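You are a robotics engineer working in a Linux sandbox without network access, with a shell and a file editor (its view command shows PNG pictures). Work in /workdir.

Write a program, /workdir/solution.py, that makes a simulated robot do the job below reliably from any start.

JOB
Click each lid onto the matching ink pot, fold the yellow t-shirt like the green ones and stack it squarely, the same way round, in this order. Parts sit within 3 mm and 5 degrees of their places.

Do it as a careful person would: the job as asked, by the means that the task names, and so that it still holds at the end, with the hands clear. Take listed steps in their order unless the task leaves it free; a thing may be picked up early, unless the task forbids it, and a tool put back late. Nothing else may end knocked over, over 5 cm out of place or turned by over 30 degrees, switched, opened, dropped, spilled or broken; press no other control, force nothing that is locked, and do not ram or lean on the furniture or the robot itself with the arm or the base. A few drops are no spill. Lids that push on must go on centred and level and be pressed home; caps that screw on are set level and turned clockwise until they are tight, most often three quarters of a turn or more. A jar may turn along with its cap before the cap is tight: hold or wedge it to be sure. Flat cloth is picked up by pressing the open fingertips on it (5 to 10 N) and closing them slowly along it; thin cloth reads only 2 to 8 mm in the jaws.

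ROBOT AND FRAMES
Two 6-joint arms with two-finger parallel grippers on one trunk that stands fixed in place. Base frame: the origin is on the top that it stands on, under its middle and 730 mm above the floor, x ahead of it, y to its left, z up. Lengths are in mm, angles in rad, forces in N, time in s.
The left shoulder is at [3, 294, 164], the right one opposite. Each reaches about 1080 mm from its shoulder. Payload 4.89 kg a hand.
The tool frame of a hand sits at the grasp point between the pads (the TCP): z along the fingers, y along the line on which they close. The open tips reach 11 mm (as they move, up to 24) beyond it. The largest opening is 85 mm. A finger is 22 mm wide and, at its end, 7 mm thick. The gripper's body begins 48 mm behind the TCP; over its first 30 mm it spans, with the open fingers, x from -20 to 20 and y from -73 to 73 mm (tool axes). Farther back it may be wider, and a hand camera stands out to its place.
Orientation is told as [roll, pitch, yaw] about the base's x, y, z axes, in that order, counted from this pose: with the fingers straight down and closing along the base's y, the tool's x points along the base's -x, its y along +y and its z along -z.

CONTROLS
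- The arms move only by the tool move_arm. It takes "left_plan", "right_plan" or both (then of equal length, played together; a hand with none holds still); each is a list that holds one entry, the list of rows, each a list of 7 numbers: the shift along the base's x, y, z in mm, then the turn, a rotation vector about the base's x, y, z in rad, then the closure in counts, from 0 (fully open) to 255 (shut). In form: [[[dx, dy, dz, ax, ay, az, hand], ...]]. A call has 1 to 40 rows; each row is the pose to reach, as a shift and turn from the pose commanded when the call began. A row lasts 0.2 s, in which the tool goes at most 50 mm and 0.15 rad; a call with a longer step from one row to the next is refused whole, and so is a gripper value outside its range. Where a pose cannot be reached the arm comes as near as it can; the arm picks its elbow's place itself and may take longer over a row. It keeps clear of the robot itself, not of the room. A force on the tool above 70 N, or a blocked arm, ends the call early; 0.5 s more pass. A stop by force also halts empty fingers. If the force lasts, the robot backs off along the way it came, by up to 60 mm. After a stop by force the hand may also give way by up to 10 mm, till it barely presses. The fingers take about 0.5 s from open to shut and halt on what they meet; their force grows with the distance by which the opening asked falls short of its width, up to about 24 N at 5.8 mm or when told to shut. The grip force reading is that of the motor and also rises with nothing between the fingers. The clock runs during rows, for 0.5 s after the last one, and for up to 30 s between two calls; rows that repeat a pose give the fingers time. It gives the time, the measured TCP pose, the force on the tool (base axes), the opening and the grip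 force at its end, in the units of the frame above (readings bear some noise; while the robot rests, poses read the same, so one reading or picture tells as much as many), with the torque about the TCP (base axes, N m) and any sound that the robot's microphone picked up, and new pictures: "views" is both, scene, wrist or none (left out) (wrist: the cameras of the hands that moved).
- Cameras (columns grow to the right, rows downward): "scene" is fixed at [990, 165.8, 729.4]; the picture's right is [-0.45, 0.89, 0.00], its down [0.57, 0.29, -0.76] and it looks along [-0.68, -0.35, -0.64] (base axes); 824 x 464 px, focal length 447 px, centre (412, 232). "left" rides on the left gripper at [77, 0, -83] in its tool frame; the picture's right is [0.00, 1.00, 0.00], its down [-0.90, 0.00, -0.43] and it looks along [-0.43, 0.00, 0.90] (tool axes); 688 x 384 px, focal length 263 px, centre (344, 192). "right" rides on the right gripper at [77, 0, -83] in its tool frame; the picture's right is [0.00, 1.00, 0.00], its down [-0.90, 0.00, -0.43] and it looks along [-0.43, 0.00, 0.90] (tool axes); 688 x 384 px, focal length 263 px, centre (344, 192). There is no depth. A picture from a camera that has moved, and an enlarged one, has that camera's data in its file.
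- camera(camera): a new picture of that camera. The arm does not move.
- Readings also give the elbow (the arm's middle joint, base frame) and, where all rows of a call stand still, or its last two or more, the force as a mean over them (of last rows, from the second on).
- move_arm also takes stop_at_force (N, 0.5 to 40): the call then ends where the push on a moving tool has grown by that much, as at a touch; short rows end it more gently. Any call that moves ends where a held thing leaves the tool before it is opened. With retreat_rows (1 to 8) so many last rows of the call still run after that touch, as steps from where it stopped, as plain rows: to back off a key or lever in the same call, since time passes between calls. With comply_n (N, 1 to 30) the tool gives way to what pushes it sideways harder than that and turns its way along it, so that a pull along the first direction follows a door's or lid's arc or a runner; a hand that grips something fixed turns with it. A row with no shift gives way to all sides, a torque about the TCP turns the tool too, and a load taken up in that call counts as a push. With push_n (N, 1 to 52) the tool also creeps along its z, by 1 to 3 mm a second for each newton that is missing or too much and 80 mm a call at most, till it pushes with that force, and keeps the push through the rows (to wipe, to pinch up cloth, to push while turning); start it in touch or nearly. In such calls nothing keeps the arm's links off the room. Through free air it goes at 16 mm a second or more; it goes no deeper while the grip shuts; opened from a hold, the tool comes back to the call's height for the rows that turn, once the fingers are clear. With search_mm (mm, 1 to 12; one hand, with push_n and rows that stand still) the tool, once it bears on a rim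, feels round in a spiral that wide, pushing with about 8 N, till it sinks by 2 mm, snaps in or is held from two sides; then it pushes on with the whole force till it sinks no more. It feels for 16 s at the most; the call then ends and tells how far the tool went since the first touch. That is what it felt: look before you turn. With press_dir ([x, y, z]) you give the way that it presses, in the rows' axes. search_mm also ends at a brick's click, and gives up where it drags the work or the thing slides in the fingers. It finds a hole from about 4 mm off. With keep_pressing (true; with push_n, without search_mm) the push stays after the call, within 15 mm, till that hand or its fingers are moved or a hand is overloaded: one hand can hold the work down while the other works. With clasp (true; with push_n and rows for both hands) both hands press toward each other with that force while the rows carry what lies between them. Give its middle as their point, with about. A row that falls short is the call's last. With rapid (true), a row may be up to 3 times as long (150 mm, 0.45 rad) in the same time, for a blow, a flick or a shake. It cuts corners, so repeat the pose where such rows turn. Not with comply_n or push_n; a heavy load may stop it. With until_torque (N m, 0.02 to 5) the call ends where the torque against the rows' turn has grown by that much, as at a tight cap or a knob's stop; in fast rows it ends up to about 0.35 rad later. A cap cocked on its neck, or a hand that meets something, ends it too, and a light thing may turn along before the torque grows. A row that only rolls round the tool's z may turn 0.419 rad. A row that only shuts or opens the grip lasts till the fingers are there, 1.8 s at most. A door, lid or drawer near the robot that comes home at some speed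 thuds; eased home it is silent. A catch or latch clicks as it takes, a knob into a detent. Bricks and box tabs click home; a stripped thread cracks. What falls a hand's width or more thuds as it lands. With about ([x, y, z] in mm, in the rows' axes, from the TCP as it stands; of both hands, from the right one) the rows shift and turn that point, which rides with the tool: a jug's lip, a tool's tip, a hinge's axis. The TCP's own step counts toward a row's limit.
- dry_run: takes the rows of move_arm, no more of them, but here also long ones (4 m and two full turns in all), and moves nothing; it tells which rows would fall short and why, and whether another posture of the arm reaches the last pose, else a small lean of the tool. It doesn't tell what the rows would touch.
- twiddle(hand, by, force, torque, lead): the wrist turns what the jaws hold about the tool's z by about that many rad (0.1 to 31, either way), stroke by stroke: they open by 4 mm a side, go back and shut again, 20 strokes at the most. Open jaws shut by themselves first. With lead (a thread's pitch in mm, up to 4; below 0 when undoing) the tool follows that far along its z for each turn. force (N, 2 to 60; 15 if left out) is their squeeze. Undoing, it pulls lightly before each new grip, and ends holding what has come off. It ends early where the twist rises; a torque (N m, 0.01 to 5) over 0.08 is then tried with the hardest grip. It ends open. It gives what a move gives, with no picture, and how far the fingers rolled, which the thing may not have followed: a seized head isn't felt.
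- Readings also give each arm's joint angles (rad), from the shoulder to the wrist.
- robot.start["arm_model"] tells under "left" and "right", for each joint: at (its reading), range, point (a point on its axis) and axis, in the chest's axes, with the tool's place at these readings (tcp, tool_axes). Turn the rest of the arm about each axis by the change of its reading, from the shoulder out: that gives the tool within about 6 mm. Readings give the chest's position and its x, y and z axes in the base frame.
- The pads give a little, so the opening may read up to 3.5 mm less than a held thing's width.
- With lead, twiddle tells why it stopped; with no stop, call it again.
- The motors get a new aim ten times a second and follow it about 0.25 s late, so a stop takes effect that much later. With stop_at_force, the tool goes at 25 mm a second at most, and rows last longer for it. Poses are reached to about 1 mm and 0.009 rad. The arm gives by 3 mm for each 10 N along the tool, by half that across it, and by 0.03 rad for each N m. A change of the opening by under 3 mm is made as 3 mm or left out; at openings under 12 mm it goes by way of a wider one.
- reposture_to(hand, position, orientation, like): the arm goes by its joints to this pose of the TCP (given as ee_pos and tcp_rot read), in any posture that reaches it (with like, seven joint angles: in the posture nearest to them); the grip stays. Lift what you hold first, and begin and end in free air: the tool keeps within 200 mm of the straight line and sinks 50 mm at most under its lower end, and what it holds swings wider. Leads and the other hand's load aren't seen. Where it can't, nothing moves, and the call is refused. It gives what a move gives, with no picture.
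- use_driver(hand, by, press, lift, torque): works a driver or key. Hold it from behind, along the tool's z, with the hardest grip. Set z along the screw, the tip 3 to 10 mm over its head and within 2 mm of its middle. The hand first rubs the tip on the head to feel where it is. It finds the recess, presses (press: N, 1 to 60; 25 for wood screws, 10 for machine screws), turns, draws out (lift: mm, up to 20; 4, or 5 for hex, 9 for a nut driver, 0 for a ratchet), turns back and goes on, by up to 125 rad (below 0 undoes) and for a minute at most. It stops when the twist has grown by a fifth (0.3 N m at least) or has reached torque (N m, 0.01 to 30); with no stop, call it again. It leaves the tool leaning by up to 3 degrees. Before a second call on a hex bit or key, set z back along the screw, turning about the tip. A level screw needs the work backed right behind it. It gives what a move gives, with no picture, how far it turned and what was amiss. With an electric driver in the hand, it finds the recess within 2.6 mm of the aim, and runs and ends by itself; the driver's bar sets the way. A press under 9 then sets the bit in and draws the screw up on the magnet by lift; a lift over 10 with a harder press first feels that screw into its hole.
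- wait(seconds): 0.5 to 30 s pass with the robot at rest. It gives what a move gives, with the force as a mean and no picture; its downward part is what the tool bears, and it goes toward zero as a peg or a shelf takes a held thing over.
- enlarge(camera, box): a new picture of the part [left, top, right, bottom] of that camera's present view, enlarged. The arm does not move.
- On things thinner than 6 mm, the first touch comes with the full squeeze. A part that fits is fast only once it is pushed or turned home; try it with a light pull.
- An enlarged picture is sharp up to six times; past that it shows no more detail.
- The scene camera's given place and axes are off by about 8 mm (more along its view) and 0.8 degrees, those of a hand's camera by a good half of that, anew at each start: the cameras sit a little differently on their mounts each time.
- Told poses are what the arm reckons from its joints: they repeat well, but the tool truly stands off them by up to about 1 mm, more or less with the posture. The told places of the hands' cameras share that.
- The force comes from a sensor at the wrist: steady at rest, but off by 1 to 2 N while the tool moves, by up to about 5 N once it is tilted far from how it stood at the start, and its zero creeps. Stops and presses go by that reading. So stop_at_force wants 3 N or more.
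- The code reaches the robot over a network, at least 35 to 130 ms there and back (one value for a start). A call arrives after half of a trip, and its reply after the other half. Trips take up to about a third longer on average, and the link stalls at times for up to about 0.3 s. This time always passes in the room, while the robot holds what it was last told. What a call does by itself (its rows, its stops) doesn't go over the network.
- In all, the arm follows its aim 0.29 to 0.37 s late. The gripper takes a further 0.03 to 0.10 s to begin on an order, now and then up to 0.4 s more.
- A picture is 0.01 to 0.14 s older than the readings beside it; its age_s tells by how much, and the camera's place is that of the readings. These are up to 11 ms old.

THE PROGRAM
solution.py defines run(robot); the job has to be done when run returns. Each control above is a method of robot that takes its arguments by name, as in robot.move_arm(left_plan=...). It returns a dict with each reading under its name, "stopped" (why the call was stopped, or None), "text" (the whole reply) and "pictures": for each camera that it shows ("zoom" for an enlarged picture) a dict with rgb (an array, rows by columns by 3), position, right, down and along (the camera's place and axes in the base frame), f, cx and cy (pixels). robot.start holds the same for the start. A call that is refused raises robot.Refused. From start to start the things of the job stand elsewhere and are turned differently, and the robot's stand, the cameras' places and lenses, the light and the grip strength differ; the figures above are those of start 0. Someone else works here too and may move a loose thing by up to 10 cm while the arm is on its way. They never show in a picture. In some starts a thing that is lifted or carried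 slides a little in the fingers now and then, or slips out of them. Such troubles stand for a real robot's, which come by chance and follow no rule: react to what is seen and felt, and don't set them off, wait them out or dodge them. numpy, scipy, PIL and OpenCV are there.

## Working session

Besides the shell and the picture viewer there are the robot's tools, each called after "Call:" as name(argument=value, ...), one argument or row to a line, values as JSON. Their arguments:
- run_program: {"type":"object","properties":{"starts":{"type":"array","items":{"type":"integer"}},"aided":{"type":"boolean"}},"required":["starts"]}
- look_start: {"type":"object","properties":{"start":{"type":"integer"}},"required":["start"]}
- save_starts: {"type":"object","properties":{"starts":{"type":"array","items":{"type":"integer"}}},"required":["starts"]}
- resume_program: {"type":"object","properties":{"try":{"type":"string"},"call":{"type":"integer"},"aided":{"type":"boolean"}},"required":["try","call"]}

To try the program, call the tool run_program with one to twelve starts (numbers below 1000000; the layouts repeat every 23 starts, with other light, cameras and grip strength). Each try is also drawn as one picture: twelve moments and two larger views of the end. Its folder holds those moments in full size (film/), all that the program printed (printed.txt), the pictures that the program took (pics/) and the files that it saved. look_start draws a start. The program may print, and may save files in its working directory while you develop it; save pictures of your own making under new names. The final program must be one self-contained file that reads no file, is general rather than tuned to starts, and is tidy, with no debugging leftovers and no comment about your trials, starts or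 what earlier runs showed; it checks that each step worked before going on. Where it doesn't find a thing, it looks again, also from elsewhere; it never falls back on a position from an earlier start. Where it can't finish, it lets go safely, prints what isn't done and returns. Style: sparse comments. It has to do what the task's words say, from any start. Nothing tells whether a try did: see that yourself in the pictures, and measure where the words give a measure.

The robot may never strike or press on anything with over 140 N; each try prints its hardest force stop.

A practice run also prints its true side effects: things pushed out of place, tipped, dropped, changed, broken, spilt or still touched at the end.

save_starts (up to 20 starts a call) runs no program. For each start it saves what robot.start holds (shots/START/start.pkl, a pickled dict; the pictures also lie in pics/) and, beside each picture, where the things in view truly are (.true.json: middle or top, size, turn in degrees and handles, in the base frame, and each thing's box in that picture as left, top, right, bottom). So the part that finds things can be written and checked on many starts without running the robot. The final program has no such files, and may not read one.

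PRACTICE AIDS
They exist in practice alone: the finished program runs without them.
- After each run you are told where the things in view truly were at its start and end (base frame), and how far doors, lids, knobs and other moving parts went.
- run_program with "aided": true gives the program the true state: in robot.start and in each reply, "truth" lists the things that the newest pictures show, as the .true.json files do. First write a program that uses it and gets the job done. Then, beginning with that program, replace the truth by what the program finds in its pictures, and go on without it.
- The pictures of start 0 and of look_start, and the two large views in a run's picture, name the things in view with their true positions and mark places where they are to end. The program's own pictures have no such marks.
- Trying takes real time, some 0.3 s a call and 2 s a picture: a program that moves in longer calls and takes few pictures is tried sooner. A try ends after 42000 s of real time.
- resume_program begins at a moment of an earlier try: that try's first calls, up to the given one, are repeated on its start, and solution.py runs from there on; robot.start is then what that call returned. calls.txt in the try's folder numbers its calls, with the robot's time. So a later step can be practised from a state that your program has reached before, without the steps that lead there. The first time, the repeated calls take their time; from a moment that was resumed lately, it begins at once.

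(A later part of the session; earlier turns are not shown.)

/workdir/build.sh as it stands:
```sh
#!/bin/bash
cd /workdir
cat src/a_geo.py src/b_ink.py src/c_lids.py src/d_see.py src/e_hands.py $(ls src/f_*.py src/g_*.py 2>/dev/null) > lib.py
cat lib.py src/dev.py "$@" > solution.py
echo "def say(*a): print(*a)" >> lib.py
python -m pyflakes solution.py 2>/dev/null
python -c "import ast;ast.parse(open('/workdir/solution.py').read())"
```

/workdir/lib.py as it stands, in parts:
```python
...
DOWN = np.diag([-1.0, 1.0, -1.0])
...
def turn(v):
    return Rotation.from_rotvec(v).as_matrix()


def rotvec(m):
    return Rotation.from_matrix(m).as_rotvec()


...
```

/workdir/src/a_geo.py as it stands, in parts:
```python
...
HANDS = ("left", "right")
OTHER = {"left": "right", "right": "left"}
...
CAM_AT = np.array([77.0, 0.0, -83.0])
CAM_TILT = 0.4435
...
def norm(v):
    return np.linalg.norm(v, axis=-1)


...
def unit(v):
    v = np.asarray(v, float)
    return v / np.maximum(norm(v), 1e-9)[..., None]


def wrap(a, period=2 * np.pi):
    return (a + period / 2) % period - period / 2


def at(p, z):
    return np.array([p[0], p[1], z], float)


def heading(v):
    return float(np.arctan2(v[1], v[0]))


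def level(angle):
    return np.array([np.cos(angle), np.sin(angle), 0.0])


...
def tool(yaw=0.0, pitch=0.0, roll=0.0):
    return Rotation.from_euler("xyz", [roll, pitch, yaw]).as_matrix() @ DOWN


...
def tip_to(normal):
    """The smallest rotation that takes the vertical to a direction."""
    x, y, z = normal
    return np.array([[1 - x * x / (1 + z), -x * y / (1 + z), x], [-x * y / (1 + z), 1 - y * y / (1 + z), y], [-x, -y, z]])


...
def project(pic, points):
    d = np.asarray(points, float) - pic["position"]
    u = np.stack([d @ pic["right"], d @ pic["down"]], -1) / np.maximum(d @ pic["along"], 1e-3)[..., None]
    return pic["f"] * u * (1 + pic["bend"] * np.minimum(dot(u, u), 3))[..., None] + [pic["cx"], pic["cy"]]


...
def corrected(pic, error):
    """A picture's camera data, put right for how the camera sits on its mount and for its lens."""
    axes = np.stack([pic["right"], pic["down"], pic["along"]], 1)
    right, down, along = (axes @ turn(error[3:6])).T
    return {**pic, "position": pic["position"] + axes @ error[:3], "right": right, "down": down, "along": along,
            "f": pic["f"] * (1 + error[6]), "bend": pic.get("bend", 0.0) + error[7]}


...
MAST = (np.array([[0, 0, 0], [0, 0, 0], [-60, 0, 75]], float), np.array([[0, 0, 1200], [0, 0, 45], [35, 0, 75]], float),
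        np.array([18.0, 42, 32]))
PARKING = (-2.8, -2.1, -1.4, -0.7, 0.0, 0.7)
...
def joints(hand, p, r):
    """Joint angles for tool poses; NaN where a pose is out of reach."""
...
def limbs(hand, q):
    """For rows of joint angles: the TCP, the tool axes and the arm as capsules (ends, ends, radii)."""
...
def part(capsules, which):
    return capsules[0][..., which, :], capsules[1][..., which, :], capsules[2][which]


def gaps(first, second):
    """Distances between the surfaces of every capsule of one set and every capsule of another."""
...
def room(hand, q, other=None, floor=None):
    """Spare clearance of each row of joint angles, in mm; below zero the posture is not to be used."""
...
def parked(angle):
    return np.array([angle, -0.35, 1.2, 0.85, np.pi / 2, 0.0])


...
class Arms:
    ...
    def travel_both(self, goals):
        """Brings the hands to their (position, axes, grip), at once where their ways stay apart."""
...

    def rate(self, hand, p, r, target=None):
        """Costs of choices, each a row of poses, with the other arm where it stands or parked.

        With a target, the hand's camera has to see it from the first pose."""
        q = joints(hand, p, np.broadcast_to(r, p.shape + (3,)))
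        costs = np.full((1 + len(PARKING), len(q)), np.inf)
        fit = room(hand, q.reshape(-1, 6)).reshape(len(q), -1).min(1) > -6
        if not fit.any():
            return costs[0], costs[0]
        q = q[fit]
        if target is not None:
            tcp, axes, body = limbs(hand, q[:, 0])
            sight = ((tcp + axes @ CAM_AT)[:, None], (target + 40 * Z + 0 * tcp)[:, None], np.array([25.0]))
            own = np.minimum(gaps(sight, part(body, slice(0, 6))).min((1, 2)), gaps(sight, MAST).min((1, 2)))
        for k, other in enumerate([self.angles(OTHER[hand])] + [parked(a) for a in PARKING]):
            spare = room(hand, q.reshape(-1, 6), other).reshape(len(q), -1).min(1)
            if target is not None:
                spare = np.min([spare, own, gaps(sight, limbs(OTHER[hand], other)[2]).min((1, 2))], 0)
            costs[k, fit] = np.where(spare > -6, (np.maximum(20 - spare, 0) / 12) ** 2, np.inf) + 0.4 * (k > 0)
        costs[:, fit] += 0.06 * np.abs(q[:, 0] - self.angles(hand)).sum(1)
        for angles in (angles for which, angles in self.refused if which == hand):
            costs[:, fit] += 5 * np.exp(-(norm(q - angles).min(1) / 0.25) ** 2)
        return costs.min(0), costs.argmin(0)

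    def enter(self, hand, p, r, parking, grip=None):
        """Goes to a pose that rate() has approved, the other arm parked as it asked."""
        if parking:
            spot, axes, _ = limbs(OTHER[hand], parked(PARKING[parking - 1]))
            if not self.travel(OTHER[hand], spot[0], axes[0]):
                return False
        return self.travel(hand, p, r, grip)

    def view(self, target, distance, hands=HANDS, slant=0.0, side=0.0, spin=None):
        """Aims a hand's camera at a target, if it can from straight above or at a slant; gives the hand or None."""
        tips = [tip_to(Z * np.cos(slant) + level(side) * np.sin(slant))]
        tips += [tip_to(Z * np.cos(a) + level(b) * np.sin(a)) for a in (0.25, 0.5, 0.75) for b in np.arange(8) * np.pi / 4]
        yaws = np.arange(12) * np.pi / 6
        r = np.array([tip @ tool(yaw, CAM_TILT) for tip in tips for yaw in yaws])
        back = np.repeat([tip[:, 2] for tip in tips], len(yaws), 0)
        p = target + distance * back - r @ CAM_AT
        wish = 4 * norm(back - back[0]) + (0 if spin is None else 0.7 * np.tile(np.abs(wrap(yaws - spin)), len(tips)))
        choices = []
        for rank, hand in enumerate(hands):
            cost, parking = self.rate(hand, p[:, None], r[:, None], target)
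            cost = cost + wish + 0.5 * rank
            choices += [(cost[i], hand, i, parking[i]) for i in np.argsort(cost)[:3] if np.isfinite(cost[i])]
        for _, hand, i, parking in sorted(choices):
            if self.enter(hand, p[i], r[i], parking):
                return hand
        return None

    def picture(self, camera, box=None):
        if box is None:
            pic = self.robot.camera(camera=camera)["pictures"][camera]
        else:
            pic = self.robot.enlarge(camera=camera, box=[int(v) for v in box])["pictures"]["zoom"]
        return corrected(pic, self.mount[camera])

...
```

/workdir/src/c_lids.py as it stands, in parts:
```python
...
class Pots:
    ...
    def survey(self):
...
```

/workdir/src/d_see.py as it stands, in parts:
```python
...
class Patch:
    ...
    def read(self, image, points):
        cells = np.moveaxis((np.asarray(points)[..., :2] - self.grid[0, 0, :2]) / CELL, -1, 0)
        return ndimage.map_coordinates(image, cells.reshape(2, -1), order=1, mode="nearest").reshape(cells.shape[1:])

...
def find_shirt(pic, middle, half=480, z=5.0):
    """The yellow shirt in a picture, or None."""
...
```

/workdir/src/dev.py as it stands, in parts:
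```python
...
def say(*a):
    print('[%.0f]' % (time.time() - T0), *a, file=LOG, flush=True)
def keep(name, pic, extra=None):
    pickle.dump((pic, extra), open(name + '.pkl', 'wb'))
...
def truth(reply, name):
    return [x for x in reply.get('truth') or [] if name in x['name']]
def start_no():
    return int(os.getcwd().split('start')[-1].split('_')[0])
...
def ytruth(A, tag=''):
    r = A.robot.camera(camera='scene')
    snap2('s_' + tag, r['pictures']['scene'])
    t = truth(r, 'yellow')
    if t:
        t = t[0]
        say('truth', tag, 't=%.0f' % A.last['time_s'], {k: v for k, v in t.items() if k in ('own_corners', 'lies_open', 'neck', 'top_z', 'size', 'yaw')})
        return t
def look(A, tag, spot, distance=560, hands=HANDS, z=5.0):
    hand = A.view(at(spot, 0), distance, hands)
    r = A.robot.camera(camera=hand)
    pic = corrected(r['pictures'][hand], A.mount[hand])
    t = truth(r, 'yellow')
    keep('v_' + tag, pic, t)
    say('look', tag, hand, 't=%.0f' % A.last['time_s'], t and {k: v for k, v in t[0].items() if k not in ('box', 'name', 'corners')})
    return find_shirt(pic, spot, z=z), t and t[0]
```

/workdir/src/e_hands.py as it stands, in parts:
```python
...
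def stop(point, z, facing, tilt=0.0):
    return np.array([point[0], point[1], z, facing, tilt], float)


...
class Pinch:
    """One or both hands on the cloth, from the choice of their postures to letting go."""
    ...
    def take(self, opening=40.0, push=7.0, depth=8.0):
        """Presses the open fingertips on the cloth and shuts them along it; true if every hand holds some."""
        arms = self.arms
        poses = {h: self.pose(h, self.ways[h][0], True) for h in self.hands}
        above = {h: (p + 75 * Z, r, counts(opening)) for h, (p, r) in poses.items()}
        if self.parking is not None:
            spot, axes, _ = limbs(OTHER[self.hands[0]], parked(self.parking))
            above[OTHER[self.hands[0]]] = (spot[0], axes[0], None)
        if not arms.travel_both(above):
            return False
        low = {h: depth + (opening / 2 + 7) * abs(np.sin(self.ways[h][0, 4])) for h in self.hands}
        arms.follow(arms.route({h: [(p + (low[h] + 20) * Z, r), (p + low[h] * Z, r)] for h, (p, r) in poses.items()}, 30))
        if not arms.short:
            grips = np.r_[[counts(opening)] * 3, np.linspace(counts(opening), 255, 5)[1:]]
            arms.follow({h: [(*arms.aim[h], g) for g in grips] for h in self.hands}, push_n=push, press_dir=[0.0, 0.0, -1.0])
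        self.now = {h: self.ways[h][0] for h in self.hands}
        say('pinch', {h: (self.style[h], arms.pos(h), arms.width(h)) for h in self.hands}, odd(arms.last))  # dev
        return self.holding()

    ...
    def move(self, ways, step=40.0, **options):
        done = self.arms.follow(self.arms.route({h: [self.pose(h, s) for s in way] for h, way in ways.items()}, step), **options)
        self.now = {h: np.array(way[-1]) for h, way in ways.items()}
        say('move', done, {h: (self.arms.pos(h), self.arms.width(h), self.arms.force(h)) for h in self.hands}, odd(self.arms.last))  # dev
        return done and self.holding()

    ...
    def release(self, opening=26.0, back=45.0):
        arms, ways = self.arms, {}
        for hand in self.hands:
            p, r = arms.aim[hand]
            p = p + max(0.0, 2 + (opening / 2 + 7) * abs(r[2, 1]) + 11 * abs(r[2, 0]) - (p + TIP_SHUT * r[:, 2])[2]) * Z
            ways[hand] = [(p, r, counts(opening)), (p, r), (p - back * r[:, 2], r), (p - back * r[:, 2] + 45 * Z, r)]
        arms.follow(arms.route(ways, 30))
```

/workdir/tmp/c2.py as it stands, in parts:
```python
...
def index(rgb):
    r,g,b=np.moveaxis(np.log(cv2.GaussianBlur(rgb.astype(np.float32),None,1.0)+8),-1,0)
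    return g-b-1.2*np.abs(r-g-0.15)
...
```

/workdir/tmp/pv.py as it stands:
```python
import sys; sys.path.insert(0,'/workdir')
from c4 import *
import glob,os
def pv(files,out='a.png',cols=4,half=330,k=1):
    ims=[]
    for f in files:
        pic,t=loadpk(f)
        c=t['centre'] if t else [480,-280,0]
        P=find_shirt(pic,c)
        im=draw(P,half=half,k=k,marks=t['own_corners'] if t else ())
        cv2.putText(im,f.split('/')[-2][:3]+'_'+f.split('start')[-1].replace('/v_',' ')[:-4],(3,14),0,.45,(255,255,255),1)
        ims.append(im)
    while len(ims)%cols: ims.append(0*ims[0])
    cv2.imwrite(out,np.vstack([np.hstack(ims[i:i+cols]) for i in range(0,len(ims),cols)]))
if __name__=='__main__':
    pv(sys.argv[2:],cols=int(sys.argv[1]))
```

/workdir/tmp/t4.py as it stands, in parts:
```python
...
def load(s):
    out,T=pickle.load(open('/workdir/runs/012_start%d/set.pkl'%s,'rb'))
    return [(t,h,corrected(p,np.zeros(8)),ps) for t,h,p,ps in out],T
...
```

View /workdir/tmp/a.png

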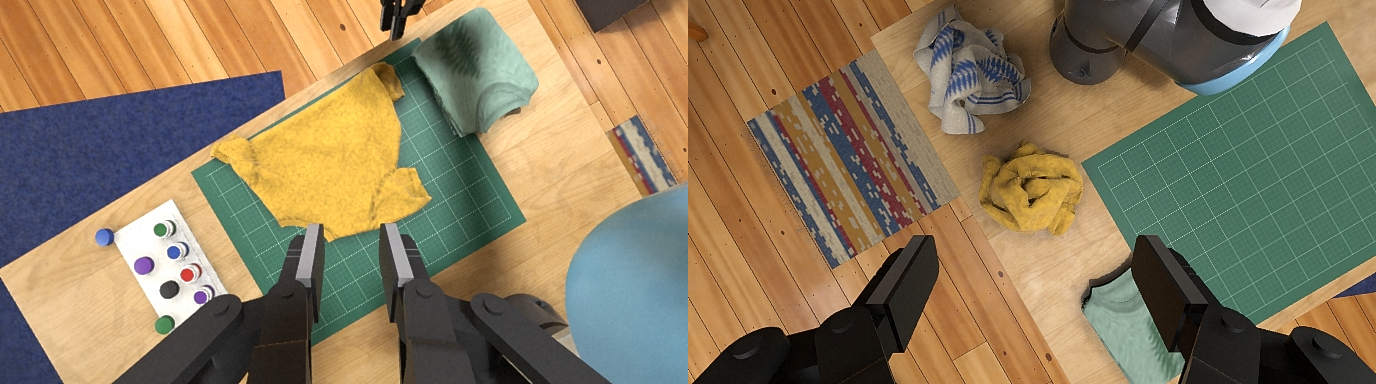

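```bash
cd /workdir && python - <<'E'
import re
s=open('src/a_geo.py').read()
old=s[s.index("    def rate(self"):s.index("    def enter(self")]
new='''    def rate(self, hand, p, r, targets=None):
        """Costs of choices, each a row of poses, with the other arm where it stands or parked.

        With targets, the hand's camera has to see the first of them from the first pose, and should see the rest."""
        q = joints(hand, p, np.broadcast_to(r, p.shape + (3,)))
        costs = np.full((1 + len(PARKING), len(q)), np.inf)
        fit = room(hand, q.reshape(-1, 6)).reshape(len(q), -1).min(1) > -6
        if not fit.any():
            return costs[0], costs[0]
        q = q[fit]
        if targets is not None:
            tcp, axes, body = limbs(hand, q[:, 0])
            ends = np.atleast_2d(targets) + 40 * Z
            sight = (*np.broadcast_arrays((tcp + axes @ CAM_AT)[:, None], ends), np.full(len(ends), 25.0))
            own = np.minimum(gaps(sight, part(body, slice(0, 6))).min(2), gaps(sight, MAST).min(2))
        for k, other in enumerate([self.angles(OTHER[hand])] + [parked(a) for a in PARKING]):
            spare = room(hand, q.reshape(-1, 6), other).reshape(len(q), -1).min(1)
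            cost = 0.4 * (k > 0)
            if targets is not None:
                clear = np.minimum(own, gaps(sight, limbs(OTHER[hand], other)[2]).min(2))
                spare = np.minimum(spare, clear[:, 0])
                cost = cost + 12 * np.clip(-clear / 25, 0, 1).mean(1)
            costs[k, fit] = np.where(spare > -6, (np.maximum(20 - spare, 0) / 12) ** 2, np.inf) + cost
        costs[:, fit] += 0.06 * np.abs(q[:, 0] - self.angles(hand)).sum(1)
        for angles in (angles for which, angles in self.refused if which == hand):
            costs[:, fit] += 5 * np.exp(-(norm(q - angles).min(1) / 0.25) ** 2)
        return costs.min(0), costs.argmin(0)

'''
s=s.replace(old,new)
old=s[s.index("    def view(self"):s.index("    def picture(self")]
new='''    def view(self, target, distance, hands=HANDS, slant=0.0, side=0.0, spin=None, radius=0.0):
        """Aims a hand's camera at a target, if it can from straight above or at a slant; gives the hand or None.

        With a radius, so much around the target is kept clear of the arms and of the opened fingers."""
        tips = [tip_to(Z * np.cos(slant) + level(side) * np.sin(slant))]
        tips += [tip_to(Z * np.cos(a) + level(b) * np.sin(a)) for a in (0.25, 0.5, 0.75) for b in np.arange(8) * np.pi / 4]
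        yaws = np.arange(12) * np.pi / 6
        r = np.array([tip @ tool(yaw, CAM_TILT - 0.15 * (radius > 0)) for tip in tips for yaw in yaws])
        back = np.repeat([tip[:, 2] for tip in tips], len(yaws), 0)
        p = target + distance * back - r @ CAM_AT
        wish = 4 * norm(back - back[0]) + (0 if spin is None else 0.7 * np.tile(np.abs(wrap(yaws - spin)), len(tips)))
        targets = [target] + [target + radius * level(a) for a in yaws if radius]
        choices = []
        for rank, hand in enumerate(hands):
            cost, parking = self.rate(hand, p[:, None], r[:, None], targets)
            cost = cost + wish + 0.5 * rank
            choices += [(cost[i], hand, i, parking[i]) for i in np.argsort(cost)[:3] if np.isfinite(cost[i])]
        for _, hand, i, parking in sorted(choices):
            if self.enter(hand, p[i], r[i], parking, 0.0 if radius else None):
                return hand
        return None

'''
s=s.replace(old,new)
old=s[s.index("    def enter(self"):s.index("    def view(self")]
new='''    def enter(self, hand, p, r, parking, grip=None):
        """Goes to a pose that rate() has approved, the other arm parked as it asked."""
        goals = {hand: (p, r, grip)}
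        if parking:
            spot, axes, _ = limbs(OTHER[hand], parked(PARKING[parking - 1]))
            goals = {OTHER[hand]: (spot[0], axes[0], None), **goals}
        return self.travel_both(goals)

'''
s=s.replace(old,new)
open('src/a_geo.py','w').write(s)
E
grep -n "rate(\|enter(" src/c_lids.py src/b_ink.py
cat >> src/d_see.py <<'E'


FINGER = np.array([(215, 228), (254, 228), (254, 275), (225, 358), (180, 384), (0, 384), (0, 365), (40, 332), (125, 315), (170, 270)])


def covered(arms, camera, pic):
    """The pixels of a camera's whole picture that show the robot."""
    mask = np.zeros(pic["rgb"].shape[:2], np.uint8)
    if camera in HANDS:
        cv2.fillPoly(mask, [FINGER.astype(np.int32), ([688, 0] + [-1, 1] * FINGER).astype(np.int32)], 1)
    bodies = [part(limbs(h, arms.angles(h))[2], slice(0, 7 if h == camera else None)) for h in HANDS]
    for first, second, radii in [(a[0], b[0], r) for a, b, r in bodies] + [MAST]:
        for a, b, radius in zip(first, second, radii):
            for centre in np.linspace(a, b, int(norm(b - a) / 15) + 2):
                ray = unit(centre - pic["position"])
                u = unit(np.cross(ray, pic["right"] + 0.3 * pic["down"]))
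                rim = centre + 1.1 * radius * np.array([np.cos(t) * u + np.sin(t) * np.cross(ray, u) for t in np.arange(10) * np.pi / 5])
                if ((rim - pic["position"]) @ pic["along"]).min() > 15:
                    cv2.fillConvexPoly(mask, project(pic, rim).astype(np.int32), 1)
    return mask
E
python - <<'E'
s=open('/workdir/src/e_hands.py').read()
s=s.replace('''        arms = self.arms
        poses = {h: self.pose''','''        arms = self.arms
        if not self.style:
            return False
        poses = {h: self.pose''')
s=s.replace('''        arms, ways = self.arms, {}
        for hand in self.hands:
''','''        arms, ways = self.arms, {}
        if not self.now:
            return
        for hand in self.hands:
''')
open('/workdir/src/e_hands.py','w').write(s)
s=open('/workdir/src/dev.py').read()
old=s[s.index("def look("):]
new='''def look(A, tag, spot, distance=570, hands=HANDS, z=5.0, radius=230):
    hand = A.view(at(spot, 0), distance, hands, radius=radius)
    r = A.robot.camera(camera=hand)
    pic = corrected(r['pictures'][hand], A.mount[hand])
    pic['covered'] = covered(A, hand, pic)
    t = truth(r, 'yellow')
    keep('v_' + tag, pic, t)
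    say('look', tag, hand, 't=%.0f' % A.last['time_s'], t and {k: v for k, v in t[0].items() if k in ('own_corners', 'lies_open', 'neck', 'top_z')})
    return find_shirt(pic, spot, z=z), t and t[0]
'''
s=s.replace(old,new)
open('/workdir/src/dev.py','w').write(s)
E
cat > src/x2.py <<'E'
def plan_spread(A, tips, middle, way, hang, span, inset, tilt):
    line = unit(tips['left'][0] - tips['right'][0])
    facing = heading(line) - np.pi / 2
    across = level(way + np.pi / 2)
    if across @ line < 0: across = -across
    f2 = facing + wrap(heading(across) - np.pi / 2 - facing)
    sg = np.sign(level(f2) @ level(way))
    d = level(way); middle = at(middle, 0)
    def pair(c, z, half, tl=0.0):
        return {h: stop(c + s * half * across, z, f2, sg * tl) for h, s in (('left', 1), ('right', -1))}
    first = {h: stop(p - inset * o, 0, facing) for h, (p, o, _) in tips.items()}
    gap = norm(first['left'][:2] - first['right'][:2]) / 2
    start, end = middle - d * hang / 2, middle + d * hang / 2
    up = {h: first[h] + [0, 0, 180, 0, 0] for h in HANDS}
    half0 = min(gap, span / 2 - 45)
    P = Pinch(A, ways(first, up, pair(middle - 60 * d, hang + 70, half0), pair(start - 20 * d, hang + 30, span / 2), pair(end, 14, span / 2, tilt)), 0.3)
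    return P, (pair, up, middle, d, half0, start, end)

def ways(*ps): return {h: [p[h] for p in ps] for h in HANDS}

def spread(A, tips, middle, way, hang, span, inset=16, tag='', tilt=0.5, opening=40):
    best = None
    for k, (dm, dw) in enumerate([((0, 0), 0), ((0, 40), 0), ((0, 20), -0.2), ((30, 40), -0.35), ((0, 30), 0.2)]):
        P, x = plan_spread(A, tips, middle + at(dm, 0), way + dw, hang, span, inset, tilt)
        if best is None or P.cost + 0.4 * k < best[0]: best = (P.cost + 0.4 * k, P, x, k)
        if best[0] < 1.5: break
    _, P, (pair, up, middle, d, half0, start, end), k = best
    say('cost', P.cost, k)
    if not P.take(opening):
        P.release(); return False
    P.move(ways(up, pair(middle - 60 * d, hang + 70, half0)))
    P.move(ways(pair(middle - 60 * d, hang + 70, span / 2 + 40)), step=5, stop_at_force=3.5)
    half = norm(P.tips('left') - P.tips('right')) / 2 - 2
    say('span', 2 * half)
    ytruth(A, tag)
    P.move(ways(pair(start - 40 * d, hang + 45, half), pair(start - 20 * d, hang + 20, half), pair(end, 14, half, tilt)))
    P.release()
    return True

def run(robot):
    A = Arms(robot); s = start_no()
    Pots(A).survey()
    t = ytruth(A, 'start')
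    pile = np.array(truth(robot.start, 'green t')[0]['centre'])
    S, t = look(A, '0', t['centre'], 420, ('right',), 12, 130)
    tips = S.tips()
    a, b = max(((a, b) for a in tips for b in tips), key=lambda ab: norm(ab[0][0] - ab[1][0]) + 200 * (ab[0][2] + ab[1][2]) - 1e-3 * ab[0][0][0])
    M = np.array([pile[0] - 100, -205, 0.0])
    high = s in (2, 8, 13, 19)
    goal = np.array([M[0] - 20, -130 if high else -170, 0])
    f = heading(a[1]) + np.pi / 2
    f2 = f + wrap(heading(goal - S.middle) - heading(a[1]))
    p = a[0] - 20 * a[1]
    if high:
        way = [stop(p, 0, f), stop(p, 120, f), stop(S.middle + [0, 60, 0], 330, (f + f2) / 2), stop(S.middle + 0.35 * (goal - S.middle), 330, f2), stop(goal, 15, f2)]
    else:
        way = [stop(p, 0, f), stop(p + 20 * a[1], 60, f), stop((p + goal) / 2, 100, (f + f2) / 2), stop(goal, 15, f2)]
    P = Pinch(A, {'right': way}); say('cost', P.cost)
    P.take(50); P.move({'right': way[1:]}); P.release(40)
    S, t = look(A, '1', goal + 130 * unit(at(S.middle - goal, 0)), 480, HANDS[::-1], 10, 180)
    tips = S.tips(); oc = np.array(t['own_corners'])
    a = max(tips, key=lambda x: 200 * x[2] - norm(x[0] - goal)); b = min(tips, key=lambda x: norm(x[0] - oc[2]) - 60 * x[2])
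    spread(A, {'left': a, 'right': b}, M, 0.0, 340, 440, 20, 'cuffs', opening=46)
    S, t = look(A, '2', M)
    tips = S.tips(); oc = np.array(t['own_corners'])
    hem = sorted([min(tips, key=lambda x: norm(x[0] - c)) for c in oc[:2]], key=lambda x: -x[0][1])
    spread(A, dict(zip(HANDS, hem)), M + [0, 0, 0], 0.0, 410, 310, 20, 'hem')
    S, t = look(A, '3', M)
E
./build.sh src/x2.py
```

```text
src/c_lids.py:69:        error, true = calibrate(seen, self.order)
src/c_lids.py:72:        sure = [k for k, colour in enumerate(self.order) if keys.count(("pot", colour)) > 1]
src/c_lids.py:76:        self.pots = {colour: first + k * step for k, colour in enumerate(self.order)}
src/c_lids.py:105:                self.pots = {colour: at(first + k * step, middle[2]) for k, colour in enumerate(self.order)}
src/c_lids.py:152:        cost, parking = self.arms.rate(hand, np.array([[hover(p, r), p] for p, r in poses]), np.array([[r] for _, r in poses]))
src/c_lids.py:166:                cost, parking = self.arms.rate(hand, np.array([[hover(p, r), p] for p, r in poses]),
src/c_lids.py:194:            if not arms.enter(hand, hover(p, r), r, parking, counts(52)):
src/c_lids.py:225:        if arms.enter(hand, hover(p, r), r, parking):
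src/c_lids.py:287:            arms.enter(hand, hover(p, r), r, parking)
src/c_lids.py:315:        for rank, hand in enumerate(hands):
src/c_lids.py:316:            cost, parking = arms.rate(hand, np.stack([p + 25 * normal, p], 1), r[:, None])
src/c_lids.py:323:            if not arms.enter(hand, p + 60 * normal, r, parking, 255):
src/b_ink.py:122:    for k, (blur, keep) in enumerate(((0.9, 60), (0.7, 40), (0.5, 30), (0.4, 20), (0.3, 10), (0.3, 10), (0.3, 10))):
src/b_ink.py:179:def calibrate(sightings, order):
src/b_ink.py:184:    pots = [(order.index(colour), i) for i, (kind, colour) in enumerate(keys) if kind == "pot"]
```

```bash
cd /workdir/tmp && cat > mock.py <<'E'
import sys; sys.path.insert(0,'/workdir')
import pickle, copy, numpy as np
import lib
from lib import *
class Mock:
    class Refused(Exception): pass
    def __init__(s, n):
        s.start = pickle.load(open('/workdir/shots/%d/start.pkl' % n, 'rb')); s.now = {k: v for k, v in s.start.items() if k != 'pictures'}
        s.now['text'] = ''; s.now['stopped'] = None; s.calls = 0; s.minroom = 999
    def move_arm(s, left_plan=None, right_plan=None, **o):
        s.now = dict(s.now); s.calls += 1
        for h, plan in (('left', left_plan), ('right', right_plan)):
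            if not plan: continue
            rows = np.array(plan[0]); p0 = np.array(s.now[h + '_ee_pos']); r0 = tool(*s.now[h + '_tcp_rot'][::-1])
            full = np.vstack([np.zeros(7), rows]); R = turn(full[:, 3:6])
            assert norm(np.diff(full[:, :3], axis=0)).max() < 50.01 * (3 if o.get('rapid') else 1), 'step'
            assert norm(rotvec(R[1:] @ R[:-1].transpose(0, 2, 1))).max() < 0.1501 * (3 if o.get('rapid') else 1), 'spin'
            p = p0 + rows[-1, :3]; r = turn(rows[-1, 3:6]) @ r0
            if 'push_n' in o: p = p - [0, 0, 7]
            q = joints(h, p, r)
            assert np.isfinite(q).all(), 'reach'
            s.now[h + '_ee_pos'] = p; s.now[h + '_tcp_rot'] = Rotation.from_matrix(r @ DOWN).as_euler('xyz')
            s.now[h + '_joint angles'] = np.insert(q, 2, 0); s.now[h + '_grip_width'] = max(3.0, 85 * (1 - rows[-1, 6] / 255))
            n = len(rows)
        s.now['time_s'] += 0.2 * n + 0.6
        return s.now
    def lens(s, h):
        p, r = np.array(s.now[h + '_ee_pos']), tool(*s.now[h + '_tcp_rot'][::-1])
        return {"position": p + r @ CAM_AT, "right": r[:, 1], "along": r @ [-np.sin(CAM_TILT), 0, np.cos(CAM_TILT)],
                "down": r @ [-np.cos(CAM_TILT), 0, -np.sin(CAM_TILT)], "f": 263.0, "cx": 344.0, "cy": 192.0, "rgb": np.zeros((384, 688, 3), np.uint8)}
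    def camera(s, camera):
        return {'pictures': {camera: s.start['pictures']['scene'] if camera == 'scene' else s.lens(camera)}}
if __name__ == '__main__':
    import time
    for n in (2, 12):
        R = Mock(n); A = Arms(R)
        for spot, d, rad in (([300, -600, 0], 420, 130), ([500, -205, 0], 570, 230), ([400, -205, 0], 570, 230)):
            t = time.time(); h = A.view(np.array(spot, float), d, radius=rad); pic = A.picture(h); m = covered(A, h, pic)
            print(h, pic['position'].round(), R.now['time_s'], m.mean(), time.time() - t)
    pic = A.picture('scene'); A = Arms(Mock(12)); m = covered(A, 'scene', pic)
    im = pic['rgb'][..., ::-1].copy(); im[m > 0] //= 2; cv2.imwrite('a.png', im)
E
python mock.py
```

```text
right [ 300. -600.  420.] 2.2 0.15445585029069767 0.21465659141540527
left [ 500. -205.  570.] 5.6000000000000005 0.24217992974806202 0.2405238151550293
left [ 400. -205.  570.] 11.4 0.21956001695736435 0.2500901222229004
right [ 300. -600.  420.] 2.2 0.15445585029069767 0.20835256576538086
left [ 500. -205.  570.] 5.6000000000000005 0.24217992974806202 0.20835065841674805
left [ 400. -205.  570.] 11.4 0.21956001695736435 0.23597478866577148
```

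Call:
run_program(
  starts=[1,2,4,8,12,13,17,19],
  aided=true,
)

```text
start 1: the program ran to its end; ended at 136 s after 49 calls; force stops 0; side effects: none; picture: runs/020_start1/film.png
truly, at the start (base frame, mm): ink pot strip middle [530.0, 91.0, 21.0], turned 93.0 degrees; green pot lid middle [462.0, 211.0, 10.0], turned -52.0 degrees; blue pot lid middle [652.0, 180.0, 11.0], turned 93.0 degrees; red pot lid middle [373.0, 165.0, 11.0], turned -83.0 degrees; purple pot lid middle [589.0, 178.0, 11.0], turned 93.0 degrees; black pot lid middle [531.0, 165.0, 11.0], turned 26.0 degrees; yellow t-shirt middle [280.0, -581.0, 33.0], its own corners (two of the hem, then the upper outer ends) [[230.0, -579.0, 1.0], [294.0, -563.0, 1.0], [357.0, -540.0, 1.0], [229.0, -636.0, 1.0]], the middle of its top edge [321.0, -566.0, 40.0], 19% lying open; inking mat middle [528.0, 133.0, 3.0], turned 93.0 degrees; folded green t-shirt middle [564.0, -623.0, 31.0], turned 83.0 degrees; folded green t-shirt middle [566.0, -620.0, 10.0], turned 81.0 degrees
truly, at the end (base frame, mm): ink pot strip middle [530.0, 91.0, 21.0], turned 93.0 degrees; green pot lid middle [462.0, 211.0, 10.0], turned -52.0 degrees; blue pot lid middle [652.0, 180.0, 11.0], turned 93.0 degrees; red pot lid middle [373.0, 165.0, 11.0], turned -83.0 degrees; purple pot lid middle [589.0, 178.0, 11.0], turned 93.0 degrees; black pot lid middle [531.0, 165.0, 11.0], turned 26.0 degrees; yellow t-shirt middle [548.0, -211.0, 9.0], its own corners (two of the hem, then the upper outer ends) [[675.0, 9.0, 9.0], [465.0, -195.0, 18.0], [679.0, -405.0, 5.0], [364.0, -89.0, 2.0]], the middle of its top edge [445.0, -332.0, 2.0], 58% lying open; folded green t-shirt middle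 [564.0, -623.0, 31.0], turned 83.0 degrees; folded green t-shirt middle [566.0, -620.0, 10.0], turned 81.0 degrees

start 2: the program ran to its end; ended at 125 s after 48 calls; force stops 0; side effects: none; picture: runs/020_start2/film.png
truly, at the start (base frame, mm): ink pot strip middle [571.0, 111.0, 21.0], turned 107.0 degrees; green pot lid middle [486.0, 173.0, 11.0], turned 107.0 degrees; blue pot lid middle [697.0, 220.0, 11.0], turned -17.0 degrees; red pot lid middle [426.0, 154.0, 11.0], turned 107.0 degrees; purple pot lid middle [607.0, 210.0, 11.0], turned 107.0 degrees; black pot lid middle [547.0, 191.0, 11.0], turned 107.0 degrees; yellow t-shirt middle [323.0, -590.0, 33.0], its own corners (two of the hem, then the upper outer ends) [[276.0, -573.0, 1.0], [342.0, -577.0, 1.0], [409.0, -574.0, 1.0], [258.0, -628.0, 1.0]], the middle of its top edge [367.0, -587.0, 39.0], 18% lying open; inking mat middle [559.0, 151.0, 3.0], turned 107.0 degrees; folded green t-shirt middle [611.0, -579.0, 31.0], turned 93.0 degrees; folded green t-shirt middle [612.0, -584.0, 10.0], turned 90.0 degrees
truly, at the end (base frame, mm): ink pot strip middle [571.0, 111.0, 21.0], turned 107.0 degrees; green pot lid middle [486.0, 173.0, 11.0], turned 107.0 degrees; blue pot lid middle [697.0, 220.0, 11.0], turned -17.0 degrees; red pot lid middle [426.0, 154.0, 11.0], turned 107.0 degrees; purple pot lid middle [607.0, 210.0, 11.0], turned 107.0 degrees; black pot lid middle [547.0, 191.0, 11.0], turned 107.0 degrees; yellow t-shirt middle [538.0, -225.0, 6.0], its own corners (two of the hem, then the upper outer ends) [[720.0, -52.0, 27.0], [709.0, -357.0, 10.0], [430.0, -402.0, 4.0], [417.0, -37.0, 10.0]], the middle of its top edge [340.0, -246.0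, 3.0], 82% lying open; folded green t-shirt middle [611.0, -579.0, 31.0], turned 93.0 degrees; folded green t-shirt middle [612.0, -584.0, 10.0], turned 90.0 degrees

start 4: the program ran to its end; ended at 140 s after 49 calls; force stops 0; side effects: none; picture: runs/020_start4/film.png
truly, at the start (base frame, mm): ink pot strip middle [607.0, 89.0, 21.0], turned 90.0 degrees; green pot lid middle [546.0, 150.0, 11.0], turned 177.0 degrees; blue pot lid middle [763.0, 192.0, 10.0], turned -157.0 degrees; red pot lid middle [488.0, 190.0, 11.0], turned 165.0 degrees; purple pot lid middle [662.0, 162.0, 11.0], turned -152.0 degrees; black pot lid middle [606.0, 173.0, 11.0], turned 90.0 degrees; yellow t-shirt middle [362.0, -603.0, 33.0], its own corners (two of the hem, then the upper outer ends) [[317.0, -581.0, 1.0], [382.0, -592.0, 1.0], [449.0, -597.0, 1.0], [293.0, -633.0, 1.0]], the middle of its top edge [406.0, -605.0, 39.0], 18% lying open; inking mat middle [607.0, 131.0, 3.0], turned 90.0 degrees; folded green t-shirt middle [671.0, -627.0, 31.0], turned 94.0 degrees; folded green t-shirt middle [670.0, -633.0, 10.0], turned 91.0 degrees
truly, at the end (base frame, mm): ink pot strip middle [607.0, 89.0, 21.0], turned 90.0 degrees; green pot lid middle [546.0, 150.0, 11.0], turned 177.0 degrees; blue pot lid middle [763.0, 192.0, 10.0], turned -157.0 degrees; red pot lid middle [488.0, 190.0, 11.0], turned 165.0 degrees; purple pot lid middle [662.0, 162.0, 11.0], turned -152.0 degrees; black pot lid middle [606.0, 173.0, 11.0], turned 90.0 degrees; yellow t-shirt middle [596.0, -222.0, 6.0], its own corners (two of the hem, then the upper outer ends) [[799.0, -54.0, 19.0], [808.0, -342.0, 15.0], [473.0, -391.0, 1.0], [509.0, -59.0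, 7.0]], the middle of its top edge [394.0, -238.0, 2.0], 87% lying open; folded green t-shirt middle [671.0, -627.0, 31.0], turned 94.0 degrees; folded green t-shirt middle [670.0, -633.0, 10.0], turned 91.0 degrees

start 8: the program ran to its end; ended at 130 s after 48 calls; force stops 0; side effects: none; picture: runs/020_start8/film.png
truly, at the start (base frame, mm): ink pot strip middle [618.0, 74.0, 21.0], turned 94.0 degrees; green pot lid middle [551.0, 194.0, 10.0], turned -86.0 degrees; blue pot lid middle [731.0, 201.0, 11.0], turned 19.0 degrees; red pot lid middle [499.0, 133.0, 11.0], turned 46.0 degrees; purple pot lid middle [685.0, 139.0, 11.0], turned -173.0 degrees; black pot lid middle [612.0, 158.0, 11.0], turned 94.0 degrees; yellow t-shirt middle [408.0, -661.0, 33.0], its own corners (two of the hem, then the upper outer ends) [[362.0, -642.0, 1.0], [427.0, -649.0, 1.0], [494.0, -649.0, 1.0], [341.0, -695.0, 1.0]], the middle of its top edge [452.0, -661.0, 39.0], 19% lying open; folded green t-shirt middle [663.0, -575.0, 31.0], turned 92.0 degrees; folded green t-shirt middle [664.0, -580.0, 10.0], turned 90.0 degrees; inking mat middle [615.0, 116.0, 3.0], turned 94.0 degrees
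truly, at the end (base frame, mm): ink pot strip middle [618.0, 74.0, 21.0], turned 94.0 degrees; green pot lid middle [551.0, 194.0, 10.0], turned -86.0 degrees; blue pot lid middle [731.0, 201.0, 11.0], turned 19.0 degrees; red pot lid middle [499.0, 133.0, 11.0], turned 46.0 degrees; purple pot lid middle [685.0, 139.0, 11.0], turned -173.0 degrees; black pot lid middle [612.0, 158.0, 11.0], turned 94.0 degrees; yellow t-shirt middle [638.0, -198.0, 8.0], its own corners (two of the hem, then the upper outer ends) [[767.0, 18.0, 18.0], [543.0, -139.0, 26.0], [775.0, -399.0, 16.0], [475.0, -83.0, 1.0]], the middle of its top edge [543.0, -326.0, 2.0], 57% lying open; folded green t-shirt middle [663.0, -575.0, 31.0], turned 92.0 degrees; folded green t-shirt middle [664.0, -580.0, 10.0], turned 90.0 degrees

start 12: the program ran to its end; ended at 150 s after 49 calls; force stops 0; side effects: none; picture: runs/020_start12/film.png
truly, at the start (base frame, mm): ink pot strip middle [515.0, 108.0, 21.0], turned 90.0 degrees; green pot lid middle [450.0, 218.0, 11.0], turned -4.0 degrees; blue pot lid middle [671.0, 235.0, 8.0], turned 46.0 degrees; red pot lid middle [354.0, 183.0, 10.0], turned 52.0 degrees; purple pot lid middle [578.0, 192.0, 11.0], turned 90.0 degrees; black pot lid middle [508.0, 172.0, 11.0], turned -178.0 degrees; yellow t-shirt middle [248.0, -655.0, 33.0], its own corners (two of the hem, then the upper outer ends) [[202.0, -638.0, 1.0], [267.0, -643.0, 1.0], [334.0, -640.0, 1.0], [183.0, -691.0, 1.0]], the middle of its top edge [292.0, -653.0, 39.0], 18% lying open; inking mat middle [515.0, 150.0, 3.0], turned 90.0 degrees; folded green t-shirt middle [569.0, -590.0, 31.0], turned 93.0 degrees; folded green t-shirt middle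 [569.0, -594.0, 10.0], turned 91.0 degrees
truly, at the end (base frame, mm): ink pot strip middle [515.0, 108.0, 21.0], turned 90.0 degrees; green pot lid middle [450.0, 218.0, 11.0], turned -4.0 degrees; blue pot lid middle [671.0, 235.0, 8.0], turned 46.0 degrees; red pot lid middle [354.0, 183.0, 10.0], turned 52.0 degrees; purple pot lid middle [578.0, 192.0, 11.0], turned 90.0 degrees; black pot lid middle [508.0, 172.0, 11.0], turned -178.0 degrees; yellow t-shirt middle [513.0, -235.0, 6.0], its own corners (two of the hem, then the upper outer ends) [[679.0, -41.0, 29.0], [662.0, -326.0, 6.0], [409.0, -447.0, 14.0], [404.0, -57.0, 3.0]], the middle of its top edge [319.0, -274.0, 3.0], 81% lying open; folded green t-shirt middle [569.0, -590.0, 31.0], turned 93.0 degrees; folded green t-shirt middle [569.0, -594.0, 10.0], turned 91.0 degrees

start 13: the program ran to its end; ended at 149 s after 54 calls; force stops 0; side effects: none; picture: runs/020_start13/film.png
truly, at the start (base frame, mm): ink pot strip middle [527.0, 63.0, 21.0], turned 80.0 degrees; green pot lid middle [478.0, 179.0, 11.0], turned 126.0 degrees; blue pot lid middle [725.0, 151.0, 9.0], turned 110.0 degrees; red pot lid middle [410.0, 188.0, 11.0], turned -160.0 degrees; purple pot lid middle [644.0, 187.0, 11.0], turned -167.0 degrees; black pot lid middle [570.0, 181.0, 11.0], turned -73.0 degrees; yellow t-shirt middle [301.0, -618.0, 33.0], its own corners (two of the hem, then the upper outer ends) [[252.0, -607.0, 1.0], [317.0, -603.0, 1.0], [383.0, -591.0, 1.0], [241.0, -663.0, 1.0]], the middle of its top edge [343.0, -610.0, 40.0], 18% lying open; folded green t-shirt middle [610.0, -588.0, 31.0], turned 94.0 degrees; inking mat middle [560.0, 142.0, 3.0],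 turned 90.0 degrees; folded green t-shirt middle [609.0, -594.0, 10.0], turned 92.0 degrees
truly, at the end (base frame, mm): ink pot strip middle [527.0, 63.0, 21.0], turned 80.0 degrees; green pot lid middle [478.0, 179.0, 11.0], turned 126.0 degrees; blue pot lid middle [725.0, 151.0, 9.0], turned 110.0 degrees; red pot lid middle [410.0, 188.0, 11.0], turned -160.0 degrees; purple pot lid middle [644.0, 187.0, 11.0], turned -167.0 degrees; black pot lid middle [570.0, 181.0, 11.0], turned -73.0 degrees; yellow t-shirt middle [531.0, -221.0, 8.0], its own corners (two of the hem, then the upper outer ends) [[718.0, -61.0, 24.0], [704.0, -351.0, 14.0], [432.0, -386.0, 1.0], [461.0, -68.0, 7.0]], the middle of its top edge [326.0, -229.0, 5.0], 77% lying open; folded green t-shirt middle [610.0, -588.0, 31.0], turned 94.0 degrees; folded green t-shirt middle [609.0, -594.0, 10.0], turned 92.0 degrees

start 17: the program ran to its end; ended at 115 s after 48 calls; force stops 0; side effects: none; picture: runs/020_start17/film.png
truly, at the start (base frame, mm): ink pot strip middle [608.0, 71.0, 21.0], turned 74.0 degrees; green pot lid middle [576.0, 208.0, 10.0], turned 67.0 degrees; blue pot lid middle [753.0, 117.0, 11.0], turned 74.0 degrees; red pot lid middle [515.0, 224.0, 10.0], turned 174.0 degrees; purple pot lid middle [692.0, 134.0, 11.0], turned 74.0 degrees; black pot lid middle [641.0, 187.0, 10.0], turned -6.0 degrees; yellow t-shirt middle [347.0, -614.0, 33.0], its own corners (two of the hem, then the upper outer ends) [[298.0, -603.0, 1.0], [363.0, -599.0, 1.0], [430.0, -588.0, 1.0], [287.0, -659.0, 1.0]], the middle of its top edge [389.0, -606.0, 40.0], 18% lying open; inking mat middle [620.0, 112.0, 3.0], turned 74.0 degrees; folded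 green t-shirt middle [663.0, -640.0, 31.0], turned 89.0 degrees; folded green t-shirt middle [664.0, -641.0, 10.0], turned 86.0 degrees
truly, at the end (base frame, mm): ink pot strip middle [605.0, 73.0, 21.0], turned 74.0 degrees; green pot lid middle [576.0, 208.0, 10.0], turned 67.0 degrees; blue pot lid middle [752.0, 117.0, 11.0], turned 74.0 degrees; red pot lid middle [515.0, 224.0, 11.0], turned 174.0 degrees; purple pot lid middle [692.0, 134.0, 11.0], turned 74.0 degrees; black pot lid middle [641.0, 187.0, 11.0], turned -6.0 degrees; yellow t-shirt middle [590.0, -201.0, 7.0], its own corners (two of the hem, then the upper outer ends) [[768.0, -76.0, 19.0], [768.0, -338.0, 10.0], [471.0, -389.0, 1.0], [481.0, -22.0, 3.0]], the middle of its top edge [390.0, -196.0, 5.0], 83% lying open; folded green t-shirt middle [663.0, -640.0, 31.0], turned 89.0 degrees; folded green t-shirt middle [664.0, -641.0, 10.0], turned 86.0 degrees

start 19: the program ran to its end; ended at 130 s after 49 calls; force stops 0; side effects: none; picture: runs/020_start19/film.png
truly, at the start (base frame, mm): ink pot strip middle [393.0, 76.0, 21.0], turned -80.0 degrees; green pot lid middle [488.0, 225.0, 9.0], turned -116.0 degrees; blue pot lid middle [672.0, 122.0, 10.0], turned 66.0 degrees; red pot lid middle [352.0, 210.0, 9.0], turned 179.0 degrees; purple pot lid middle [607.0, 94.0, 11.0], turned 56.0 degrees; black pot lid middle [667.0, 209.0, 9.0], turned -73.0 degrees; yellow t-shirt middle [273.0, -591.0, 33.0], its own corners (two of the hem, then the upper outer ends) [[229.0, -567.0, 1.0], [293.0, -581.0, 1.0], [360.0, -588.0, 1.0], [203.0, -618.0, 1.0]], the middle of its top edge [316.0, -595.0, 39.0], 18% lying open; folded green t-shirt middle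 [559.0, -629.0, 31.0], turned 95.0 degrees; folded green t-shirt middle [559.0, -635.0, 10.0], turned 92.0 degrees; inking mat middle [510.0, 139.0, 3.0], turned 87.0 degrees
truly, at the end (base frame, mm): ink pot strip middle [393.0, 76.0, 21.0], turned -80.0 degrees; green pot lid middle [488.0, 225.0, 9.0], turned -116.0 degrees; blue pot lid middle [672.0, 122.0, 10.0], turned 66.0 degrees; red pot lid middle [352.0, 210.0, 9.0], turned 179.0 degrees; purple pot lid middle [607.0, 94.0, 11.0], turned 56.0 degrees; black pot lid middle [667.0, 209.0, 9.0], turned -73.0 degrees; yellow t-shirt middle [492.0, -219.0, 6.0], its own corners (two of the hem, then the upper outer ends) [[668.0, -68.0, 13.0], [665.0, -352.0, 11.0], [373.0, -436.0, 10.0], [391.0, -44.0, 13.0]], the middle of its top edge [297.0, -226.0, 2.0], 82% lying open; folded green t-shirt middle [559.0, -629.0, 31.0], turned 95.0 degrees; folded green t-shirt middle [559.0, -635.0, 10.0], turned 92.0 degrees
```

```bash
cd /workdir/tmp && for s in 1 2 4 8 12 13 17 19; do echo == $s; grep "span\|cost\|pinch" ../runs/020_start$s/log.txt | sed 's/array//g' | cut -c1-170 | tr '\n' '|' | cut -c1-900; echo; done; python pv.py 4 ../runs/020_start{1,2,4,8,12,13,17,19}/v_1.pkl ../runs/020_start{1,2,4,8,12,13,17,19}/v_2.pkl; cp a.png b.png; python - <<'E'
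from pv import *
pv(['../runs/020_start%d/v_3.pkl'%s for s in (1,2,4,8,12,13,17,19)],half=300,k=1.5 and 1)
E
```

```text
== 1
[70] cost 0.37637899516177803|[157] pinch {'right': (([1. , 0. , 0.3]), ([ 216.1, -644.8,   25.6]), 4.5)} []|[318] cost 0.6855732401605996 0|[478] pinch {'left': (([0. , 0. , 0.3]), ([ 444.5, -164.9,   25.8]), 3.8), 'right': (([0., 0., 0.]), ([ 403.5, -453.2,   27.1]), 4.9)} []|[720] span 457.6931750093401|[884] cost 0.5189385882538695 0|[964] pinch {'left': (([0. , 0. , 0.3]), ([402.2, -80.2,  26.1]), 3.1), 'right': (([0., 0., 0.]), ([ 632.8, -431.4,   27.4]), 3.5)} []|[1159] span 380.7221608093599|

== 2
[65] cost 0.19013665730127138|[160] pinch {'right': (([1., 0., 0.]), ([ 242.4, -635.6,   25.7]), 4.4)} []|[356] cost 0.35677662425493084 0|[490] pinch {'left': (([0. , 0. , 0.3]), ([ 491.7, -135.2,   23.5]), 5.5), 'right': (([ 0. ,  0. , -0.3]), ([ 328.2, -492.8,   28.2]), 4.0)} []|[713] span 438.8870152509541|[897] cost 0.3648010898964119 0|[1050] pinch {'left': (([0. , 0. , 0.3]), ([452.7, -86.4,  25.3]), 2.9), 'right': (([ 0. ,  0. , -0.3]), ([ 471.1, -348.7,   26.4]), 5.1)} []|[1195] span 294.4190872294138|

== 4
[77] cost 0.176823788965249|[160] pinch {'right': (([1., 0., 0.]), ([ 278.4, -635.7,   26.9]), 4.9)} []|[299] cost 0.5027507624813046 0|[410] pinch {'left': (([0. , 0. , 0.3]), ([ 552.5, -171.3,   23.9]), 5.5), 'right': (([ 0. ,  0. , -0.3]), ([ 393.3, -508.6,   26.9]), 4.3)} []|[636] span 439.6844586843896|[823] cost 0.5642492996727108 0|[1026] pinch {'left': (([0. , 0. , 0.6]), ([529.1, -64.4,  26.1]), 3.5), 'right': (([ 0. ,  0. , -0.3]), ([ 519.7, -303.2,   27.2]), 4.3)} []|[1138] span 264.31350234480345|

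== 8
[74] cost 0.1569342397262422|[258] pinch {'right': (([1., 0., 0.]), ([ 323.9, -701.1,   25.9]), 6.0)} []|[443] cost 0.3342047317760284 0|[752] pinch {'left': (([0. , 0. , 0.3]), ([ 547.1, -131.5,   24.4]), 5.1), 'right': (([ 0. ,  0. , -0.3]), ([ 412.4, -483.6,   34.5]), 5.1)} []|[913] span 447.42436793416124|[1031] cost 0.5315840937815699 0|[1138] pinch {'left': (([0. , 0. , 0.6]), ([ 539.3, -196.9,   26.4]), 3.6), 'right': (([ 0. ,  0. , -0.3]), ([ 712.2, -445.7,   27.4]), 3.3)} []|[1335] span 375.49647809938403|

== 12
[72] cost 0.368296565380526|[273] pinch {'right': (([1. , 0. , 0.3]), ([ 167.4, -697.4,   26.3]), 6.0)} []|[424] cost 1.9182990798304123 0|[762] pinch {'left': (([0. , 0. , 0.3]), ([ 454.3, -163.2,   24.4]), 4.5), 'right': (([ 0. , -0.3, -0.3]), ([ 290.8, -506.6,   28. ]), 4.0)} []|[927] span 446.14622595862596|[1084] cost 0.5294582259918967 0|[1292] pinch {'left': (([0. , 0. , 0.3]), ([421.8, -54.8,  26.4]), 2.8), 'right': (([0., 0., 0.]), ([ 454.2, -323.9,   26.4]), 4.8)} []|[1447] span 308.5017247036355|

== 13
[87] cost 0.1891892978681846|[182] pinch {'right': (([1., 0., 0.]), ([ 226. , -672.1,   25.4]), 4.4)} []|[397] cost 0.5258321634396101 0|[672] pinch {'left': (([0. , 0. , 0.3]), ([ 496.2, -135.2,   23.2]), 4.0), 'right': (([ 0. ,  0. , -0.3]), ([ 337.8, -495.1,   28.2]), 4.0)} []|[859] span 448.4856739799849|[1020] cost 0.37658436355387337 0|[1240] pinch {'left': (([0. , 0. , 0.3]), ([460. , -73.5,  25.4]), 6.7), 'right': (([ 0. ,  0. , -0.3]), ([ 458. , -315.3,   27.3]), 7.1)} []|[1375] span 272.692865755088|

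== 17
[66] cost 0.16616642532373538|[155] pinch {'right': (([1., 0., 0.]), ([ 272.1, -666. ,   25.6]), 4.4)} []|[308] cost 0.3415358237592294 0|[410] pinch {'left': (([0. , 0. , 0.3]), ([ 539.2, -171.7,   25.9]), 4.4), 'right': (([ 0. ,  0. , -0.3]), ([ 467.6, -524. ,   26.4]), 3.9)} []|[604] span 460.2086661062176|[779] cost 0.5994440950600896 0|[869] pinch {'left': (([0. , 0. , 0.6]), ([502.7, -48.8,  26.3]), 3.7), 'right': (([ 0. ,  0. , -0.3]), ([ 503.1, -297.3,   27. ]), 2.8)} []|[973] span 277.33275967779593|

== 19
[65] cost 0.6960370987832283|[251] pinch {'right': (([1. , 0.3, 0.3]), ([ 186.7, -622.7,   27.3]), 4.8)} []|[446] cost 2.692491557031551 0|[614] pinch {'left': (([0. , 0. , 0.3]), ([ 434.7, -137.6,   26. ]), 4.8), 'right': (([0. , 0.6, 0.3]), ([ 286. , -491.6,   29. ]), 2.8)} []|[796] span 442.4018399772691|[953] cost 0.5106463016925225 0|[1067] pinch {'left': (([1. , 0. , 0.3]), ([404. , -80.4,  26.4]), 4.1), 'right': (([0., 0., 0.]), ([ 413.9, -334.1,   27.3]), 4.3)} []|[1206] span 274.0209447605299|
```

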